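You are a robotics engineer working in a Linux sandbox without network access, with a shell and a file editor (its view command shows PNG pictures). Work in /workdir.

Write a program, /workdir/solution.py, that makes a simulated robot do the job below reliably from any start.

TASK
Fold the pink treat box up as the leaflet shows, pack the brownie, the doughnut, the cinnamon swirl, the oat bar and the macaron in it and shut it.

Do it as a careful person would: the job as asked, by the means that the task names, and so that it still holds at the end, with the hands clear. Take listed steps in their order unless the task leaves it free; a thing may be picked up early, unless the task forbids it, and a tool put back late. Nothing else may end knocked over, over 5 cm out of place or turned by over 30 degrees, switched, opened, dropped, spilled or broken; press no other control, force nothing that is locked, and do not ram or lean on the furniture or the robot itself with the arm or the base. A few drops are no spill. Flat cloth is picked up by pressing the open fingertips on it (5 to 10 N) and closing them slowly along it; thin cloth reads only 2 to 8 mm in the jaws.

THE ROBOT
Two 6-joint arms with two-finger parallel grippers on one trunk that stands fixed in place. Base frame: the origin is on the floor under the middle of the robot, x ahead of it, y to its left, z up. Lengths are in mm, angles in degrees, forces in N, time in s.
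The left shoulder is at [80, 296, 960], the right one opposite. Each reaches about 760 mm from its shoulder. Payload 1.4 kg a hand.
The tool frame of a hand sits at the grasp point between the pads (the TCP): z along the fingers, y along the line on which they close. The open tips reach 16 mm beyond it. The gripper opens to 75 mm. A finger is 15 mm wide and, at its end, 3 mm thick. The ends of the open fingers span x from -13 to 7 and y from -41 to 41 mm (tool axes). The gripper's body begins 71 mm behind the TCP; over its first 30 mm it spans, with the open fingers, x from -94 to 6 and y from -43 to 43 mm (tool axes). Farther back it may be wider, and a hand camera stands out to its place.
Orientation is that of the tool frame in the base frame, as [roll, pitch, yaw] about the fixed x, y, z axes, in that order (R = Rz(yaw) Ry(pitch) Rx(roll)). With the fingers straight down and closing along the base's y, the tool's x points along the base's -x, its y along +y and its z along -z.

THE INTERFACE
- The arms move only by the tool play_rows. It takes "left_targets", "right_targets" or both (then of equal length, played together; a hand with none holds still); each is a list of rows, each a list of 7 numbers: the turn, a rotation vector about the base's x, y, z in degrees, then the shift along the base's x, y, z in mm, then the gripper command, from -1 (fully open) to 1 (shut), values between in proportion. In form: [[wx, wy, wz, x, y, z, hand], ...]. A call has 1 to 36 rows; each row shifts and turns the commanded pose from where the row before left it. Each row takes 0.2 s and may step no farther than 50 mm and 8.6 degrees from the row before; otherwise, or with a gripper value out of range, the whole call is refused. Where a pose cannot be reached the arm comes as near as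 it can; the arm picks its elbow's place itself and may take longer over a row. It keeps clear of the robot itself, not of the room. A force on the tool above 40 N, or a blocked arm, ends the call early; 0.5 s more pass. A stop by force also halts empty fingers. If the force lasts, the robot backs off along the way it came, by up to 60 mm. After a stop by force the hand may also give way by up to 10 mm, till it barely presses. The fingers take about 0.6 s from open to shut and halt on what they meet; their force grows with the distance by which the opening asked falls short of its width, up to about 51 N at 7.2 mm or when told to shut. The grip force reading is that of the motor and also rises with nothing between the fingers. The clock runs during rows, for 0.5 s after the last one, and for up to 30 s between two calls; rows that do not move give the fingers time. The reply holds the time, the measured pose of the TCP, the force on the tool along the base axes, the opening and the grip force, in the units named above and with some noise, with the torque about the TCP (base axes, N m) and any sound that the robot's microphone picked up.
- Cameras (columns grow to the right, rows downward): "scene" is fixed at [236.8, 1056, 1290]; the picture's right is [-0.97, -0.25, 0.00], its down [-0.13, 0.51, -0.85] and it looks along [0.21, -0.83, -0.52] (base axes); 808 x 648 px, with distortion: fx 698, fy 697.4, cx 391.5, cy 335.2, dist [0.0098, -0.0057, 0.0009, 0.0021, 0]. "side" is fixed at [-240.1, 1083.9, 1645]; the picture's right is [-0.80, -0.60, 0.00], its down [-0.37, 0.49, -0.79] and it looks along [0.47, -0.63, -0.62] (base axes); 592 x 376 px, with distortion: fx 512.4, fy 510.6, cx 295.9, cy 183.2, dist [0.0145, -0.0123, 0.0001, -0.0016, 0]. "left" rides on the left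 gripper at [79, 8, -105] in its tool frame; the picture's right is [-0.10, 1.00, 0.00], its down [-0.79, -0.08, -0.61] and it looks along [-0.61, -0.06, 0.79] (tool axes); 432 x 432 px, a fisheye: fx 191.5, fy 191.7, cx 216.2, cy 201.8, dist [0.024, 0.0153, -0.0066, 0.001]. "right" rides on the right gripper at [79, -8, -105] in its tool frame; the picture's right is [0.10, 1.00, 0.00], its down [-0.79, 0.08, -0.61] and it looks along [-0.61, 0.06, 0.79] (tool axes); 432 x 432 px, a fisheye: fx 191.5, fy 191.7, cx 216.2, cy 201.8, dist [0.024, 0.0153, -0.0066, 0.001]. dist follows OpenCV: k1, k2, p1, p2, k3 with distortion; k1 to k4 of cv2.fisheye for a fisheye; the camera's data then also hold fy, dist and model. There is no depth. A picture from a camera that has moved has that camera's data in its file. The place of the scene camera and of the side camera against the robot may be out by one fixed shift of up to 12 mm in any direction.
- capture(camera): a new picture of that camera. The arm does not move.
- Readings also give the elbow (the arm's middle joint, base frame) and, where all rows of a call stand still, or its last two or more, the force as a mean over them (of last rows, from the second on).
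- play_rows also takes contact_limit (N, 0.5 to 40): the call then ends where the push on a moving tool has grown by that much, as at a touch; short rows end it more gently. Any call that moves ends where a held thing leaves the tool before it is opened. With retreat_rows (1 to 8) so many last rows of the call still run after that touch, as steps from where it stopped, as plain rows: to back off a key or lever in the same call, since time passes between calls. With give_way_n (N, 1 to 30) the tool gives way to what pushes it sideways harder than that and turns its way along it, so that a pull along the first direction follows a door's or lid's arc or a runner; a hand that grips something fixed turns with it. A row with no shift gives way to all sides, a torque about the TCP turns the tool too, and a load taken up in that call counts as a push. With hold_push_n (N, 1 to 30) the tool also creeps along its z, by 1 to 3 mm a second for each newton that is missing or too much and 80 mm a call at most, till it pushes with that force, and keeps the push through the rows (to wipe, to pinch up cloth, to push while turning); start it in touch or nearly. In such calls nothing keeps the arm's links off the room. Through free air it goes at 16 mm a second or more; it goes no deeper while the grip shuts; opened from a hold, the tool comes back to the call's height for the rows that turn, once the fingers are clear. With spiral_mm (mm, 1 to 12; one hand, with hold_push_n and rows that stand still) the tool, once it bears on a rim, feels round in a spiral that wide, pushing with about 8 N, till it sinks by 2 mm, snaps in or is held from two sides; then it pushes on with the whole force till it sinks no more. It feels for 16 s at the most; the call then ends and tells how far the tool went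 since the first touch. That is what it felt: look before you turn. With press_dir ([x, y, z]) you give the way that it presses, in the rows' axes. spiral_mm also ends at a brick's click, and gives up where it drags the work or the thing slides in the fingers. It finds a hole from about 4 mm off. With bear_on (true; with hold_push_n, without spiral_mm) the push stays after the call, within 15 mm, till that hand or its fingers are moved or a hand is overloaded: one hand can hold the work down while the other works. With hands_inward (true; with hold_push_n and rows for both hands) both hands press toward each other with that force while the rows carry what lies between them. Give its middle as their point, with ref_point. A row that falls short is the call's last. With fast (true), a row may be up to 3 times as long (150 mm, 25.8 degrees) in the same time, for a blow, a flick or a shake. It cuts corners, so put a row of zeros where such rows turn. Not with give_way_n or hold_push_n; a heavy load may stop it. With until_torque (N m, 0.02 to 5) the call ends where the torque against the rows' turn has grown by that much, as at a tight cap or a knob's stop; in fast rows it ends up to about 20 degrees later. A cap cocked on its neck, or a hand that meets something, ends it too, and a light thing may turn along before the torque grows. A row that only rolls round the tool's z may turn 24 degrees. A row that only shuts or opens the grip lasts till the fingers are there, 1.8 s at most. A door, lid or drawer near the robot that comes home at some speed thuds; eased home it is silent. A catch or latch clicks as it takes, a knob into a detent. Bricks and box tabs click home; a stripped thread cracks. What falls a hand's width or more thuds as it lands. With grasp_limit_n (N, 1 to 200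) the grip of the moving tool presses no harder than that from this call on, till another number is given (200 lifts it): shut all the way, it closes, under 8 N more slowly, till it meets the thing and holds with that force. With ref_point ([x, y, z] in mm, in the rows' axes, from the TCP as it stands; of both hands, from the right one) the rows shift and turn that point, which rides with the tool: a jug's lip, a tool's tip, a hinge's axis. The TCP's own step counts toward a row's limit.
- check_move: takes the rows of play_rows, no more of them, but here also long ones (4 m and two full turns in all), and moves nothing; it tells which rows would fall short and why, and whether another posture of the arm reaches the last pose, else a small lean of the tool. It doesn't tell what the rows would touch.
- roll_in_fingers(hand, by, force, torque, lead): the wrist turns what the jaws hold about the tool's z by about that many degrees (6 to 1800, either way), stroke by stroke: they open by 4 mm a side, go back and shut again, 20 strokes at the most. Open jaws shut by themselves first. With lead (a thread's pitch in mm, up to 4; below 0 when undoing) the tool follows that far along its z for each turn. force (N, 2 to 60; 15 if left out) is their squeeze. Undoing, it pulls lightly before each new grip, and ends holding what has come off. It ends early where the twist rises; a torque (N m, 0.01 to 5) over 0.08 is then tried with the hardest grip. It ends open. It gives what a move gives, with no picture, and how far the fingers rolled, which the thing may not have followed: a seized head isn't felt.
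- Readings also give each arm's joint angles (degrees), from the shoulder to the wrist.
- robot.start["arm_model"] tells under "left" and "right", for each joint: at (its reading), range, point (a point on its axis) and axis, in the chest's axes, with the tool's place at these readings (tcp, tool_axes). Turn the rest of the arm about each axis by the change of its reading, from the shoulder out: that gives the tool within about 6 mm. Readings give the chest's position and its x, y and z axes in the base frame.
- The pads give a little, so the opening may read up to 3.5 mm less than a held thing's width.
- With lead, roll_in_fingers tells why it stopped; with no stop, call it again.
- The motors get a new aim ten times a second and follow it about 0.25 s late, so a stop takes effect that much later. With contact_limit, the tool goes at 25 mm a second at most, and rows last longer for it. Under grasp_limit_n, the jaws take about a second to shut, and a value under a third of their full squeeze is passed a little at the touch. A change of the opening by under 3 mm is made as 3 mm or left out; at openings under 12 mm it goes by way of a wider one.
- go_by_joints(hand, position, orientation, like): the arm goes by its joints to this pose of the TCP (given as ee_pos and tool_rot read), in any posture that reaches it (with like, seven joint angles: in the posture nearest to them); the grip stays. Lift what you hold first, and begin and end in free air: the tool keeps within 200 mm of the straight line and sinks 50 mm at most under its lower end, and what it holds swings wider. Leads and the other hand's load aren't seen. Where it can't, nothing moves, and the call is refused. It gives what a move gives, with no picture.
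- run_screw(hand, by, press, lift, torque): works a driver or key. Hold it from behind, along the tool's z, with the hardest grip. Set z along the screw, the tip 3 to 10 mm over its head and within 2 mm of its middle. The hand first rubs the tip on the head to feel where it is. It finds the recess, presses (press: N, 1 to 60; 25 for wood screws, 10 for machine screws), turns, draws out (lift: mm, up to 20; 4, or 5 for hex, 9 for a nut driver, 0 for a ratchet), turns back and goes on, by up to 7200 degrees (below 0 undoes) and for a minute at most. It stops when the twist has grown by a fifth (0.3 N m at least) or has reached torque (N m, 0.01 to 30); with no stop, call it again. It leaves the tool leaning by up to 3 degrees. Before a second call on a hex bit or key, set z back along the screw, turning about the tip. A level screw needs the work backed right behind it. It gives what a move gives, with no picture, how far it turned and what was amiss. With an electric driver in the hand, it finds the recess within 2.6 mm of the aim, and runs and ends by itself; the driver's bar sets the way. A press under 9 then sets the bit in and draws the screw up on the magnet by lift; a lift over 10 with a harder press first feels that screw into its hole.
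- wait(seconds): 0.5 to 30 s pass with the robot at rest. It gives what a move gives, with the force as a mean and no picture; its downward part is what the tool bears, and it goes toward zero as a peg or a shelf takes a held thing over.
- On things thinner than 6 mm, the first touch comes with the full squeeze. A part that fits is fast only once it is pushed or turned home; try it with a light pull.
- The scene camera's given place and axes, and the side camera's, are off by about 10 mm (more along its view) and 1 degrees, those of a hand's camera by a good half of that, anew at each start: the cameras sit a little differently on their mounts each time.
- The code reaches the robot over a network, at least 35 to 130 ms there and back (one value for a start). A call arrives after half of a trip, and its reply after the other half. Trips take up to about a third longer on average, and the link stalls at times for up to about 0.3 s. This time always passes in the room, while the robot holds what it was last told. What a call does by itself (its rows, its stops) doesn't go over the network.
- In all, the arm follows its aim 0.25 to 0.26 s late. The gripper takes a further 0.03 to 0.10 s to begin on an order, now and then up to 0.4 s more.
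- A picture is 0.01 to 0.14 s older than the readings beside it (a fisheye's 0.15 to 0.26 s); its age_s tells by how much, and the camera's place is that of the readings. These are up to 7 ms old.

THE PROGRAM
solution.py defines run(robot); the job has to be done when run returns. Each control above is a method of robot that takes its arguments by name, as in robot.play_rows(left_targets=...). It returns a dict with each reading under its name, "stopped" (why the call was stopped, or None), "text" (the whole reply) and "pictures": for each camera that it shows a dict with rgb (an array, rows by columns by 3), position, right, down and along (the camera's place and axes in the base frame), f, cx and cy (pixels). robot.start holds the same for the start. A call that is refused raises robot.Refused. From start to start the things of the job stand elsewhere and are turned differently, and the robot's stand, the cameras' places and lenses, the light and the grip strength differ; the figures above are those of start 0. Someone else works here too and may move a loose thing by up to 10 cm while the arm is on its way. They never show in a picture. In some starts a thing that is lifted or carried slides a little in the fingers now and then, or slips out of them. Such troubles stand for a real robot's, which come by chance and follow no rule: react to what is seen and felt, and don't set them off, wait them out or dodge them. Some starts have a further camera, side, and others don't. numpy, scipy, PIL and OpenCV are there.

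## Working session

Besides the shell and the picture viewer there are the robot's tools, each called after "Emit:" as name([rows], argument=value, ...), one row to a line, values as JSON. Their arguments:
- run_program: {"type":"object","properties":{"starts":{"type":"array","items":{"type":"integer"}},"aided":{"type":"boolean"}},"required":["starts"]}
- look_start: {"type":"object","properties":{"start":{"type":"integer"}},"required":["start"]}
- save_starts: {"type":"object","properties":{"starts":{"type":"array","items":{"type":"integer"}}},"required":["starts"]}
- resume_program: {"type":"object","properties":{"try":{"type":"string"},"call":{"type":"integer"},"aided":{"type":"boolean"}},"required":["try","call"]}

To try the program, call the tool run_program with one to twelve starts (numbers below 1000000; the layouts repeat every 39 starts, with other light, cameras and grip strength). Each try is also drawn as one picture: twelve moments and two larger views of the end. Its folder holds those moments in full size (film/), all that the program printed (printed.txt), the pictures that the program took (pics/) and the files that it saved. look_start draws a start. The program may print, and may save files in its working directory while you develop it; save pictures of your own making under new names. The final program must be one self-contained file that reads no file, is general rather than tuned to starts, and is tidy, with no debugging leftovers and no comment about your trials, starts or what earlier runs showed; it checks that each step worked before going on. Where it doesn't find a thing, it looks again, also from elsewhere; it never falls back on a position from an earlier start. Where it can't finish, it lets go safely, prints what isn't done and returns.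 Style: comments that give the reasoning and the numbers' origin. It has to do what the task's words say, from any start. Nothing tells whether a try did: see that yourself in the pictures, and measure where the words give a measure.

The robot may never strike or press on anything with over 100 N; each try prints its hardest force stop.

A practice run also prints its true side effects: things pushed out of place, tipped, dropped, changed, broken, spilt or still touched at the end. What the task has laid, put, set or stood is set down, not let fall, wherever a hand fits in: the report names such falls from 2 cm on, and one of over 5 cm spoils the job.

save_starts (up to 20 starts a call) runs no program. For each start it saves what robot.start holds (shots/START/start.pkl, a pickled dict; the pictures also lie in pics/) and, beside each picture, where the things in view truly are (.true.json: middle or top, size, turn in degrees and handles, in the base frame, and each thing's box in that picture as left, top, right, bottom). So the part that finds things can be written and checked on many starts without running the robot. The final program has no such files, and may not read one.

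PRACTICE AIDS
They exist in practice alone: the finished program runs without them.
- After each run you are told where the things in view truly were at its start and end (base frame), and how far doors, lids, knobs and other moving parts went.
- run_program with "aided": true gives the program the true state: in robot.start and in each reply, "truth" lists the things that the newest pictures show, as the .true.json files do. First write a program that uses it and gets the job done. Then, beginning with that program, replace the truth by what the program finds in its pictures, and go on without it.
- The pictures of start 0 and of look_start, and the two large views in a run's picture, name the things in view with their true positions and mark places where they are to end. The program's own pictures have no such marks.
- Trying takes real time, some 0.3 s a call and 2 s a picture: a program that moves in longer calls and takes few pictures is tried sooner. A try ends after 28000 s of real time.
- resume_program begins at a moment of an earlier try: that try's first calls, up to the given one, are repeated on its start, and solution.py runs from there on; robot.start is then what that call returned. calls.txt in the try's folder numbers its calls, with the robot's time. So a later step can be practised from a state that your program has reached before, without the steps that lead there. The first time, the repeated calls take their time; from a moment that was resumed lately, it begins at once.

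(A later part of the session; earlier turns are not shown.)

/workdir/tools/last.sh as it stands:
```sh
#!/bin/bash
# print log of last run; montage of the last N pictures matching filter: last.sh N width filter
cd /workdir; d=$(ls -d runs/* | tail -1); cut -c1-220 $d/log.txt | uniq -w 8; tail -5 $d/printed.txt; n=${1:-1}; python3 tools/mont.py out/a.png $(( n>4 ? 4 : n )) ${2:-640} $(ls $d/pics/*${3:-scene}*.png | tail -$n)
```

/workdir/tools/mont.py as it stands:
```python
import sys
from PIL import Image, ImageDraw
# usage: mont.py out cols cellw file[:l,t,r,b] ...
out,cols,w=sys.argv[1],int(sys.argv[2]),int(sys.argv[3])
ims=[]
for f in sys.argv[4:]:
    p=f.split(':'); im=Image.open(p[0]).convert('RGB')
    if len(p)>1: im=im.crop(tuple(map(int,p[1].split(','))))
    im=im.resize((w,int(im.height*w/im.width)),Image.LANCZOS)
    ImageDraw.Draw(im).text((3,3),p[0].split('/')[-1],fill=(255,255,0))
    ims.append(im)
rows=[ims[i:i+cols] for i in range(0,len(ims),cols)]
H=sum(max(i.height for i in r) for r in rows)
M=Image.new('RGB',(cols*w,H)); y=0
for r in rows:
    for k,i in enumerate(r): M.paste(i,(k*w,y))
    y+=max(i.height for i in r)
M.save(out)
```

```bash
cd /workdir; tools/last.sh 4 480 | sed 's/LBE=[0-9]* //;s/RBE=[0-9]* //'
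```

```text
start 33
310 down 46: pin[-56.2   1.3  37.7] out[-1.  37.2] F[ 2.1 11. ] g54.2/21.9 box 395,301,742,-1,t0 FW=90 WT=-4 IW=102 LFE=90 RFE=90 LS=79 RS=80
312 down 41: pin[-55.6   1.3  34.4] out[-1.3 33.8] F[ 2.5 11.9] g53.3/21.9 box 395,302,742,-1,t0 FW=90 WT=-4 IW=106 LFE=90 RFE=90 LS=80 RS=80
315 down 36: pin[-54.8   1.5  28.2] out[-1.5 27.7] F[ 3.1 10. ] g52.3/18.9 box 396,302,742,-1,t0 FW=90 WT=-1 IW=110 LFE=90 RFE=90 LS=81 RS=81 BW=-1
316 down 30: pin[-52.7   1.6  22.4] out[-1.3 22. ] F[ 3.1 10.6] g50.4/19.4 box 396,302,742,-1,t1 FW=90 WT=3 IW=112 LFE=90 RFE=90 LS=82 RS=82 BW=-1
318 down 24: pin[-49.8   1.5  15.6] out[-1.6 15.1] F[ 2.6 11.2] g47.2/20.7 box 396,302,742,-1,t1 FW=90 WT=8 IW=116 LFE=90 RFE=90 LS=83 RS=83 BW=-1
320 down 18: pin[-46.4   1.8  10.4] out[-1.7  9.9] F[1.8 9.9] g43.7/19.4 box 396,302,743,-1,t1 FW=90 WT=12 IW=119 LFE=90 RFE=90 LS=84 RS=84 BW=-1
323 down 14: pin[-43.3   3.2   5.1] out[-3.4  4.6] F[4.1 7.8] g38.9/19.8 box 397,304,744,-1,t2 FW=90 WT=18 IW=122 LFE=90 RFE=90 LS=85 RS=85 BW=-2
324 shut 32: pin[-42.6   7.3   6.7] out[-5.7  5.4] F[-0.4  0.1] g35.9/30.9 box 402,309,750,-1,t5 FW=90 WT=18 IW=126 LFE=90 RFE=90 LS=86 RS=86 BW=-2
326 shut 24: pin[-38.2   8.1   6.7] out[-2.1  5.4] F[-1.2 -0.1] g35.1/51.9 box 403,305,750,-1,t5 FW=90 WT=16 IW=128 LFE=90 RFE=90 LS=86 RS=86 BW=-2
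328 shut 17: pin[-34.7   8.7   6.9] out[1.4 5.7] F[-0.6  0.4] g35.1/50.7 box 403,301,751,-1,t5 FW=90 WT=15 IW=129 LFE=90 RFE=90 LS=86 RS=86 BW=-2
329 shut 10: pin[-30.6   9.3   7. ] out[5.2 5.8] F[-0.5 -0.3] g34.9/50.2 box 404,297,751,-1,t5 FW=90 WT=14 IW=130 LFE=90 RFE=90 LS=86 RS=86 BW=-2
331 cant -13 [-0.  0.  0.]: pin[-18.6   7.6   9. ] out[-5.   8.5] F[-0.2 -0.2] g12.6/12.9 box 406,305,746,-1,t2 FW=91 WT=51 IW=124 LFE=90 RFE=90 LS=87 RS=87 BW=-2
332 cant -16 [-0. -0.  0.]: pin[-18.6   8.7   8.2] out[-6.3  7.7] F[-1.2  0.4] g11.3/6.1 box 408,307,744,-1,t1 FW=90 WT=55 IW=122 LFE=90 RFE=90 LS=88 RS=88 BW=-1
STOP stopped in row 4 (left hand): the held thing left the tool; the commanded pose i
box 408,307,744,-1,t1 FW=90 WT=56 IW=121 LFE=90 RFE=90 LS=88 RS=88
```

```bash
cd /workdir && ls dev tools && cat solution.py
```

```text
dev:
__pycache__
bot.py
calib.py
cam.py
fold.py
fold2.py
fold3.py
kin.py
model.py

tools:
chk.py
fitguard.py
kq.py
last.sh
layouts.py
mont.py
table.py
top.py
import sys; sys.path.insert(0,'/workdir/dev')
from fold3 import *
def run(robot):
    b=start(robot); b.strict=1; relocate(b)
    down(b,hinge(b,-90,(-53,-79),[(0,0,100),(0,0,15,-25)])); b.save()
```

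```bash
cd /workdir && cat dev/fold3.py
```

```text
from calib import *
L='left'; R='right'
sd=lambda d:np.sin(np.radians(d)); cd=lambda d:np.cos(np.radians(d))
gap=lambda b,h=L: b.r[h+'_finger_gap']
KQ=np.radians(V(400,380,420,15,14.3,11))
def load(T,pt,F,h=L):
    q=ik(h,T)[0]; return fk(h,q+jac(h,q,pt)[:3].T@F*.0573/KQ)[0]
def relocate(b,h=L): b.B=level(b.now(h)@inv(seen(b,h)))
def way(b,pts,h=L,**kw): return b.tpath([{h:(T,G(g))} for T,g in pts],**kw)
class Hinge:
    def __init__(s,b,az,p,sg,hand=L): s.b=b; s.h=pose(turn(EZ,az),V(*p,0)); s.s=sg; s.hand=hand; s.tz=b.TZ[hand]
    def pin(s,g): return V(0,s.s*(g/2+1),s.tz)
    def out(s,g): return V(0,-s.s*g/2,s.tz)
    def T(s,phi,u,z,pt,cant=0): return s.b.B@s.h@at(turn(EY,-phi)@turn(EX,cant)@ori(90*s.s),(u,0,z),pt)
    def P(s,phi,u,z,pt,fz,fu=0): return load(s.T(phi,u,z-.2*fz,pt),pt,(s.b.B@s.h)[:3,:3]@V(fu,0,-fz),s.hand)
    def where(s,pt): return app(inv(s.b.B@s.h)@s.b.now(s.hand),pt)
    def say(s,tag):
        b=s.b; h=s.hand; g=gap(b,h); M=(b.B@s.h)[:3,:3].T
        log(f"{b.r['time']:.0f} {tag}: pin{s.where(s.pin(g))} out{s.where(s.out(g))[::2]} F{(M@b.r[h+'_ft_force'])[::2]} g{g}/{b.r[h+'_gripper_force']}",b.state())
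def hinge(b,az,p,keys,hand=L):
    Hs=[Hinge(b,az,p,s,hand) for s in (1,-1)]
    m=[min(ik(hand,H.T(k[0],k[1],k[2],TIP,*k[3:]))[1] for k in keys) for H in Hs]
    if max(m)<5: log('margins',np.array(m))
    return Hs[int(np.argmax(m))]
def hover(h,T,z):
    """tips straight above, at height z, leaning no more than the reach needs"""
    p=app(T,TIP); p[2]=max(p[2],740+z); v=T[:3,2]; az=np.degrees(np.arctan2(*(p-MOUNT[h])[1::-1]))
    U=turn(np.cross(v,-EZ)+1e-9,np.degrees(np.arccos(np.clip(-v[2],-1,1))))@T[:3,:3]
    c=[at(turn(V(sd(az),-cd(az),0),l)@turn(EZ,y)@U,p) for l in range(0,61,5) for y in (0,-8,8,-16,16,-30,30)]
    return next((T for T in c if ik(h,T)[1]>9),max(c,key=lambda T:ik(h,T)[1]))
def travel(b,T,g,h=L,z=80):
    A=b.aim(h); up=hover(h,A,z); pts=[]
    Q=[ik(h,X)[0] for X in (A,up,hover(h,T,z),T)]
    for i,(q0,q1) in enumerate(zip(Q,Q[1:])):
        n=int(np.abs(q1-q0).max()/7.5)+1; p0,p1=(app(fk(h,q)[0],TIP) for q in (q0,q1))
        for k in np.arange(1,n+1)/n:
            X=fk(h,q0+(q1-q0)*k)[0]; d=p0+(p1-p0)*k-app(X,TIP)
            X=pose(p=d if i!=1 else (0,0,max(0,d[2])))@X
            pts.append((fk(h,np.clip(ik(h,X)[0],np.minimum(LO+4,Q[3]),np.maximum(HI-4,Q[3])))[0],g if i else gap(b,h)))
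    way(b,pts,h,step=45,dstep=8.4,grasp_limit_n=200)
def letgo(b,H,phi):
    g=gap(b); c,_,z=H.where(H.pin(g)); z=max(3,z); g1=min(g+8,75); g2=min(g+20,75)
    way(b,[(H.P(phi,c,z,H.pin(g),4),g+3),(H.P(phi,c,z,H.pin(g1),2),g1),(H.T(phi,c,z+1,H.pin(g1+6)),g1+6),(H.T(phi,c-3,z+5,H.pin(g2)),g2),(H.T(phi,c-5,z+12,H.pin(g2)),g2)],step=12); H.say('let go')
def stroke(b,H,W,top,n,f=18,clear=5):
    g=min(75,W+5+clear); o=H.out(g)
    travel(b,H.T(-6,W+clear,25,o),g,z=H.clear); relocate(b); H.clear=30
    way(b,[(H.T(-6,W+clear,4,o),g),(H.T(-6,W+clear,-.7,o),g),(H.T(-6,W-6,-.7,o),g)],step=6)
    u=H.where(o)[0]; b.B=b.B@H.h@pose(p=(min(0,u-W+.5),0,0))@inv(H.h)
    way(b,[(H.P(-3.5,W-1,0,o,f*k,-3),g) for k in (.3,.7,1)],step=6)
    c=H.where(H.pin(g))[0]
    way(b,[(H.P(-2.5,c+3,3,H.pin(g-3),f,-3),g-25)]*3,dstep=2,grasp_limit_n=n); H.say('bite')
    p=H.pin(gap(b)); c=H.where(p)[0]
    way(b,[(H.P(x,c,3,p,f*(1-max(0,x-30)/50),-3),g-25) for x in np.arange(0,top+1,3.5)],dstep=5); H.say('top')
    letgo(b,H,top)
def lift(b,H,W,n):
    H.clear=80; stroke(b,H,W,32,15)
    for i in range(2):
        stroke(b,H,W,46,20)
        if angles(b)[n]>17: break
def pinch(b,H,W,th,phi=0):
    z=5; g=W*cd(th)+14; d=W*sd(th)+1.5-z
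    way(b,[(H.T(phi,W*cd(th)+7,z+14,H.out(g)),g)],step=30); relocate(b)
    way(b,[(H.T(phi,W*cd(th)+7,z,H.out(g)),g)]+[(H.T(phi,W*cd(th)+7,z,H.out(g)),0)]*3,grasp_limit_n=25); H.say('nip')
    for t in (th+10,th+25,65,90):
        k=(d*cd(t-phi)+3)/sd(t-phi)
        way(b,[(H.T(phi,W*cd(t)+1.5,W*sd(t)+1.5-d-3,H.out(k)),0)],step=8)
    H.say('up'); return d+3
FLAPS={'IW':(-90,(0,-139),51.5),'RS':(0,(96.5,0),53.5),'LS':(180,(-96.5,0),53.5),'RW':(0,(92,215),45),'FL':(90,(0,280),44),'LW':(180,(-92,215),45)}
def flap(b,n):
    az,p,W=FLAPS[n]; log('==',n)
    return hinge(b,az,p,[(-6,25,25),(46,15,22),(47,-25,25),(0,0,45)]),W
def drag(b,n,x,y,yaw):
    sx=1 if n=='RS' else -1; A=angles(b); B1=pose(turn(EZ,yaw),V(x,y,740))
    def Tl(s,up=0): return frames(A)[n]@at(np.c_[V(0,s,0),np.cross(V(-sx,0,0),V(0,s,0)),V(-sx,0,0)],(sx*(150-25+up),0,1.5),V(-3,0,b.TZ[L]))
    m=[min(ik(L,B@Tl(s))[1] for B in (b.B,B1)) for s in (1,-1)]; s=(1,-1)[int(np.argmax(m))]; log('drag',np.array(m))
    travel(b,b.B@Tl(s,40),40); relocate(b)
    way(b,[(b.B@Tl(s),40)]+[(b.B@Tl(s),0)]*2,grasp_limit_n=25)
    D=inv(b.B)@B1; a=rotvec(D[:3,:3])[2]
    way(b,[(b.B@pose(turn(EZ,a*k),D[:3,3]*k)@Tl(s),0) for k in np.linspace(0,1,10)]+[(B1@Tl(s),40)]*2+[(B1@Tl(s,40),40)],grasp_limit_n=25); log(b.state()); relocate(b)
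def touch(b,h=L,p=(0,0)):
    az=np.degrees(np.arctan2(*(app(b.B,V(*p,0))-MOUNT[h])[1::-1])); M=inv(b.B)[:3,:3]@ori(az,0 if h==L else 12,az)
    travel(b,b.B@at(M,(*p,25)),0,h); relocate(b,h); way(b,[(b.B@at(M,(*p,z)),0) for z in (8,4,1,-1)],h)
    S=seen(b,h); log('tip',h,app(S,V(7,0,16))[2]-3+16,app(S,V(-13,0,16))[2]-3+16,b.r[h+'_ft_force'],app(inv(b.B)@b.now(h),TIP)[2]-3+16)
def start(robot,k):
    b=CBot(robot,CAL[k]); b.TZ={L:16,R:16}; b.cap('scene'); b.B=b.box(); return b
def cant(b,H,phi):
    C=(0,5,-5,10,-10,15,-15,20,-20,25,-25,30,-30); return max(C,key=lambda c:min(5,ik(H.hand,H.T(phi,-10,60,TIP,c))[1]))
e2=lambda a:V(cd(a),sd(a))
FLAPS['WT']=(-90,(0,-132.3),58.2)
def ear(b,n,top=155,f=10,hold=4):
    sx=1 if n[0]=='R' else -1; sy=1 if n[1]=='B' else -1; A=angles(b); S=n[0]+'S'
    def T(e,s,up=0,side=84):
        F=frames({S:84,n:e})[n]; M=np.c_[V(0,s,0),np.cross(V(-sx,0,0),V(0,s,0)),V(-sx,0,0)]
        return b.B@pose(p=(sx*40*(cd(side)-cd(84)),0,0))@F@at(M,(sx*(148.5-24+up),sy*(75.7+(51 if s*sy>0 else 40)),1.5),V(-3,0,b.TZ[L]))
    m=[min(ik(L,T(e,s))[1] for e in np.linspace(0,top,12)) for s in (1,-1)]; s=(1,-1)[int(np.argmax(m))]; log('==',n,np.array(m))
    travel(b,T(A.get(n,0),s,40,A[S]),40); relocate(b); A=angles(b); e0=A.get(n,0)
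    way(b,[(T(e0,s,0,A[S]),40)]+[(T(e0,s),0)]*5,grasp_limit_n=30)
    way(b,[(load(T(x,s),V(0,0,0),V(0,0,-np.interp(x,[20,90],[7,f]))),0) for x in np.linspace(e0,top,21)]+[(load(T(top,s),V(0,0,0),V(0,0,-f)),0)]*(5*hold),dstep=8.4); log(b.state())
    way(b,[(T(x,s),0) for x in np.linspace(top,88,9)]+[(T(88,s),30)]*2+[(T(88,s,35),30)],dstep=8.4); log(b.state())
def pin_base(b,p=(0,8),f=18):
    M=ori(0,25,-90)
    travel(b,b.B@at(M,(*p,40)),0); relocate(b)
    way(b,[(b.B@at(M,(*p,8)),0)]+[(load(b.B@at(M,(*p,3-.2*f*k)),TIP,V(0,0,-f*k)),0) for k in (0,.25,.5,.75,1)],step=12); b.rep('pin','l')
def front3(b,L1=60):
    H=hinge(b,-90,(0,-79),[(-35,120,5),(-35,-20,75),(0,0,15,20)],R); p=H.pin(0)
    travel(b,H.T(-35,125,40,p),0,R); relocate(b,R)
    way(b,[(H.T(-35,u,z,p),0) for u,z in ((122,7),(101,7),(92,22),(68,32))],R,step=10); H.say('under')
    way(b,[(H.T(-35,*(r*e2(a)+(0,1.5)),p),0) for a,r in ((35,74),(45,74),(55,75),(65,82),(75,90),(85,96),(92,98))],R); H.say('arc')
    for th,ab,r,phi,g in [(75,135,43,-30,0),(75,155,41,-20,20),(78,175,39,-10,60),(82,195,37,0,70)]:
        u,z=L1*e2(th)+(r+60-L1)*e2(ab)+(0,1.5)
        way(b,[(H.T(phi,u,z,H.pin(g),cant(b,H,phi)),g)],R,step=6,dstep=4); H.say(f'roll {ab} {u:.0f},{z:.0f}')
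    for i in range(14):
        g=gap(b,R); u,_,z=H.where(H.pin(g)); ab=180+np.degrees(np.arctan2(60-z,-u-2))
        if ab>242: break
        u,z=V(-2,60)+38*e2(ab+2); g=min(70,-u+25)
        way(b,[(load(H.T(0,u,z,H.pin(g),cant(b,H,0)),H.pin(g),(b.B@H.h)[:3,:3]@V(-sd(ab)*.4,0,cd(ab))*20,R),g)]*10,R,step=6,dstep=4); H.say(f'press {ab:.0f}')
    b.cap('scene')
    for z,g in [(22,28),(17,18),(17,8),(17,0)]:
        way(b,[(H.T(0,3-g/2-3*(g<10),z,TIP,cant(b,H,0)),g)]*6,R,step=6,dstep=4); H.say(f'shut {g}')
    b.cap('scene'); b.cap('left')
    way(b,[(H.T(0,-3,17,TIP,cant(b,H,0)),50)]*3+[(H.T(-10,-3,75,TIP,cant(b,H,0)),50)],R); H.say('off'); b.cap('scene')
def away(b):
    H=hinge(b,-90,(0,-79),[(-35,120,5),(-35,-20,75),(0,0,15,20)],R); c=cant(b,H,0)
    way(b,[(H.T(0,u,z,H.pin(75),c),75) for u,z in ((-30,35),(-38,55),(-32,75),(-20,95),(-10,125))],R,step=12); H.say('off')
    travel(b,at(ori(0),(330,-200,900)),75,R,130)
def overfold(b,H,W,d,top,phi=0,hold=6):
    pt=V(0,0,H.tz+W-d); c=H.where(pt)[0]
    way(b,[(H.T(x,c,1.5,pt),0) for x in np.linspace(phi,top-90,9)]); H.say('over')
    if hold: b.take(b.robot.wait(seconds=hold))
    way(b,[(H.T(x,c,2,pt),0) for x in np.linspace(top-90,-3,8)]+[(H.T(-3,c,2,pt),40)]*2+[(H.T(-3,c,35,pt),40)],dstep=8.4,grasp_limit_n=200); H.say('free')
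def side(b,n):
    H,W=flap(b,n); lift(b,H,W,n)
    d=pinch(b,H,W,angles(b)[n]); overfold(b,H,W,d,136)
def stroke2(b,H,W,top,n,f=20,g=75):
    o=H.out(g)
    travel(b,H.T(-6,W+5,25,o),g,z=H.clear); relocate(b); H.clear=30
    way(b,[(H.T(-6,W+5,4,o),g),(H.T(-6,W+5,-.7,o),g),(H.T(-6,W-6,-.7,o),g)],step=6)
    u=H.where(o)[0]; b.B=b.B@H.h@pose(p=(min(0,u-W+.5),0,0))@inv(H.h)
    way(b,[(H.P(-3.5,W-1,0,o,f*k,-3),g) for k in (.3,.7,1)],step=6)
    c=H.where(H.pin(g))[0]
    way(b,[(H.P(-2.5,c+1,3,H.pin(g-3),f,-6),g-25)]*3,dstep=2,grasp_limit_n=n); H.say('bite')
    p=H.pin(gap(b)); c=H.where(p)[0]
    way(b,[(H.P(x,c,3,p,f*(1-max(0,x-30)/50),-6),g-25) for x in np.arange(0,top+1,3.5)],dstep=5); H.say('top')
    letgo(b,H,top)
def toppress(b,X=85):
    H=hinge(b,-90,(0,-79),[(-35,120,5),(-35,-20,75),(0,0,15,20)],R); c=cant(b,H,0)
    way(b,[(H.T(0,-3,20,TIP,c),10.5)]*4,R); H.say('loose')
    M=turn(EY,15)@ori(-90,18,-90); p=V(-3,0,16)
    travel(b,b.B@at(M,(X,-74,75),p),0,L,90); relocate(b)
    for z,f in ((62,0),(59,4),(58,8),(57,12),(56,16),(55,20),(54,24),(53,28)):
        way(b,[(load(b.B@at(M,(X,-74,z),p),p,V(0,0,-f)),0)]*5,step=8); b.say(f'top {f}',L,b.B,p)
    b.cap('scene')
    way(b,[(b.B@at(M,(X,-74,80),p),0)]*3,step=8); H.say('off')
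    for g in (14,20,30): way(b,[(H.T(0,-3,20,TIP,c),g)]*3,R); H.say('open')
    b.cap('scene'); b.cap('right')
def palm(b):
    H=hinge(b,-90,(-55,-79),[(-35,120,5),(-35,-20,75),(0,0,15,20)],R); c=15; s=1
    way(b,[(H.T(0,-3,18,TIP,c),14)]*3+[(H.T(0,-3,18,TIP,c),0)]*3,R,step=8)
    b.by(L,(0,20,40)); b.by(L,(0,150,100)); relocate(b,R); H.say('slid')
    B0=b.B; T=inv(B0)@b.aim(R); Bk=lambda k:pose(p=(0,-110*k,0))@B0@pose(turn(EZ,-25*k))
    way(b,[(Bk(k)@T,0) for k in np.linspace(0,1,12)],R); b.cap('scene'); relocate(b,R); H.say('moved')
    way(b,[(H.T(0,-3,15,TIP,x),11) for x in np.linspace(c,0,6)],R); H.say('upright')
    for c,z in ((-13,12),(-15,12),(-17,11),(-18,9),(-19,7),(-20,5),(-21,3),(-22,1),(-23,-1),(-24,-3),(-25,-5)):
        way(b,[(H.T(0,-3,z,TIP,s*c),11)]*4,R,step=6,dstep=4); H.say(f'cant {c} {np.array(b.r["right_ft_torque"])} {rotvec((inv(H.T(0,0,0,TIP))@b.now(R))[:3,:3])}')
        if b.r['right_ft_force'][2]>29: break
    b.cap('scene'); b.take(b.robot.wait(seconds=3)); H.say('held')
    way(b,[(H.T(0,-3,18,TIP,-15*s),11)]+[(H.T(0,-3,18,TIP,-15*s),25)]*3,R); H.say('open'); b.cap('scene')
def start(robot,k=None):
    b=CBot(robot,None); b.TZ={L:16,R:16}; p=b.cap('scene'); b.B=b.box()
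    k=min(CAL,key=lambda k:np.abs(np.array(pickle.load(open(f'/workdir/shots/{k}/start.pkl','rb'))['pictures']['scene']['position'])-p['position']).sum()); b.off=CAL[k]; log('start',k); return b
def push_over(b,H,W,th,top,lean,f=16,hold=4):
    """pin behind the hinge, the other pad pushes the flap's edge over"""
    c=W*cd(th)+8-75; p=H.pin(75)
    way(b,[(H.T(0,c,25,p),75)]); relocate(b)
    way(b,[(H.T(1,c,8,p),75)]+[(H.P(2,c,3,p,f*k),75) for k in (0,.4,.7,1)],step=12); H.say('pin')
    c=H.where(p)[0]
    def st(a):
        phi=2+(lean-2)*min(1,(a-th)/(min(top,110)-th)); g=min(75,(W*e2(a)+1.5*e2(a-90)-(c,1.5))@e2(phi)-1-3)
        return H.P(phi,c,3,H.pin(g),f),g
    for A in np.linspace(th,top,18).reshape(3,6): way(b,[st(a) for a in A],grasp_limit_n=18); H.say(f'push {A[-1]:.0f}')
    b.take(b.robot.wait(seconds=hold)); b.cap('scene')
    way(b,[(H.P(x,c,3,p,f*k),75) for x,k in zip(np.linspace(lean,0,12),np.linspace(.5,0,12))]+[(H.T(0,c,15,p),75)]); H.say('rest')
def inner(b):
    H,W=flap(b,'IW'); lift(b,H,W,'IW')
    d=pinch(b,H,W,angles(b)['IW']); overfold(b,H,W,d,150)
def fwall(b):
    H=hinge(b,-90,(-10,-79),[(-6,25,25),(55,0,3)]); H.clear=90; log('== FW')
    stroke(b,H,62,46,20,clear=10); push_over(b,H,61,angles(b)['FW'],94,40)
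def roll(b,X=-40):
    H=hinge(b,-90,(X,-79),[(0,0,100),(0,0,15,-25)]); log('== roll')
    travel(b,H.T(0,0,115,H.pin(75)),75,L,110); relocate(b)
    A=angles(b); u,_,z=app(inv(H.h)@frames(A)['IW'],V(0,-139-42,0)); log(u,z)
    way(b,[(H.T(0,u,z+5,H.pin(75)),75)],step=8)
    for k in (.33,.66,1): way(b,[(H.T(0,*(V(u,z)*(1-k)+k*V(-44,56)),H.pin(75)),75)],step=6); H.say(f'on {k}')
    relocate(b)
    for i in range(10):
        g=gap(b); u,_,z=H.where(H.pin(g)); ab=180+np.degrees(np.arctan2(60-z,-u-2))
        if ab>238: break
        u,z=V(-2,60)+38*e2(ab+2); g=-u+8
        way(b,[(load(H.T(0,u,z,H.pin(g)),H.pin(g),(b.B@H.h)[:3,:3]@V(-sd(ab)*.2,0,cd(ab))*20),g)]*8,step=6,dstep=4); H.say(f'press {ab:.0f}')
    way(b,[(H.T(0,3-g/2,z,TIP),g) for z,g in [(22,24),(18,18),(15,12),(15,11),(15,11)]]); H.say('shut'); b.cap('scene')
    palmpress(b,H)
def palmpress(b,H):
    for c,z in ((-13,12),(-16,12),(-18,9),(-19,7),(-20,5),(-21,3),(-22,1),(-23,-1),(-24,-3),(-25,-5)):
        way(b,[(H.T(0,-3,z,TIP,c),11)]*4,step=6,dstep=4); H.say(f'cant {c} {np.array(b.r["left_ft_torque"])}')
        if b.r['left_ft_force'][2]>28: break
    b.cap('scene'); b.take(b.robot.wait(seconds=3)); H.say('held')
    way(b,[(H.T(0,-3,15,TIP,-10),11)]+[(H.T(0,-3,15,TIP,-10),25)]*3); H.say('open'); b.cap('scene')
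def roll(b,X=-53,dl=5):
    H=hinge(b,-90,(X,-79),[(0,0,100),(0,0,15,-25)]); log('== roll')
    def T(fw,ab,g=56,up=0,f=0,du=0):
        pt=V(0,-H.s*g/2,H.tz-11+up); u,z=60*e2(fw)+(du,1.5)-1.5*e2(ab)
        return H.P(ab-180+dl,u,z,pt,f)
    A=angles(b); fw=A['FW']; ab=fw+A['WT']+A['IW']
    travel(b,T(fw,ab,up=30),75,L,110); relocate(b)
    way(b,[(T(fw,ab),75)]+[(T(fw,ab),0)]*5,step=10,grasp_limit_n=20); H.say('grip')
    for x in (((fw+63)/2,(ab+167)/2,0,-2),(63,167,0,-5),(72,178,1,-8),(80,186,3,-9),(84,189,14,-9),(90,189,14,-13),(90,180,14,-14),(90,168,14,-14)):
        way(b,[(T(*x[:2],f=x[2],du=x[3]),0)],step=6,dstep=5); H.say(f'carry {x[0]:.0f}')
    relocate(b); b.cap('scene'); H.say('there')
    for ab in (178,190,200):
        way(b,[(T(90,ab,f=14,du=-6),0)]*2,step=6,dstep=4); H.say(f'tilt {ab}')
    for phi,z in ((12,40),(0,35),(0,30),(0,25),(0,20),(0,16),(0,14)):
        g=max(9,gap(b)-8); way(b,[(H.P(phi,0,56,V(0,-H.s*g/2,H.tz-(56-z)/cd(phi)),6),0)]*2,step=6,dstep=4); H.say(f'down {z}')
    b.cap('scene'); palmpress(b,H)
def down(b,H):
    for z in (46,41,36,30,24,18,14):
        g=np.sqrt(54.6**2-min(45,48-z)**2); g=min(g,gap(b))
        way(b,[(H.P(0,2,z,H.out(g),16),0)]*6,step=4,dstep=4,grasp_limit_n=24); H.say(f'down {z}')
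    for g in np.linspace(gap(b),10,5)[1:]:
        way(b,[(H.P(0,1,12,H.out(g),4),g)]*5,step=6,grasp_limit_n=200); H.say(f'shut {g:.0f}')
    b.cap('scene'); palmpress(b,H)
```

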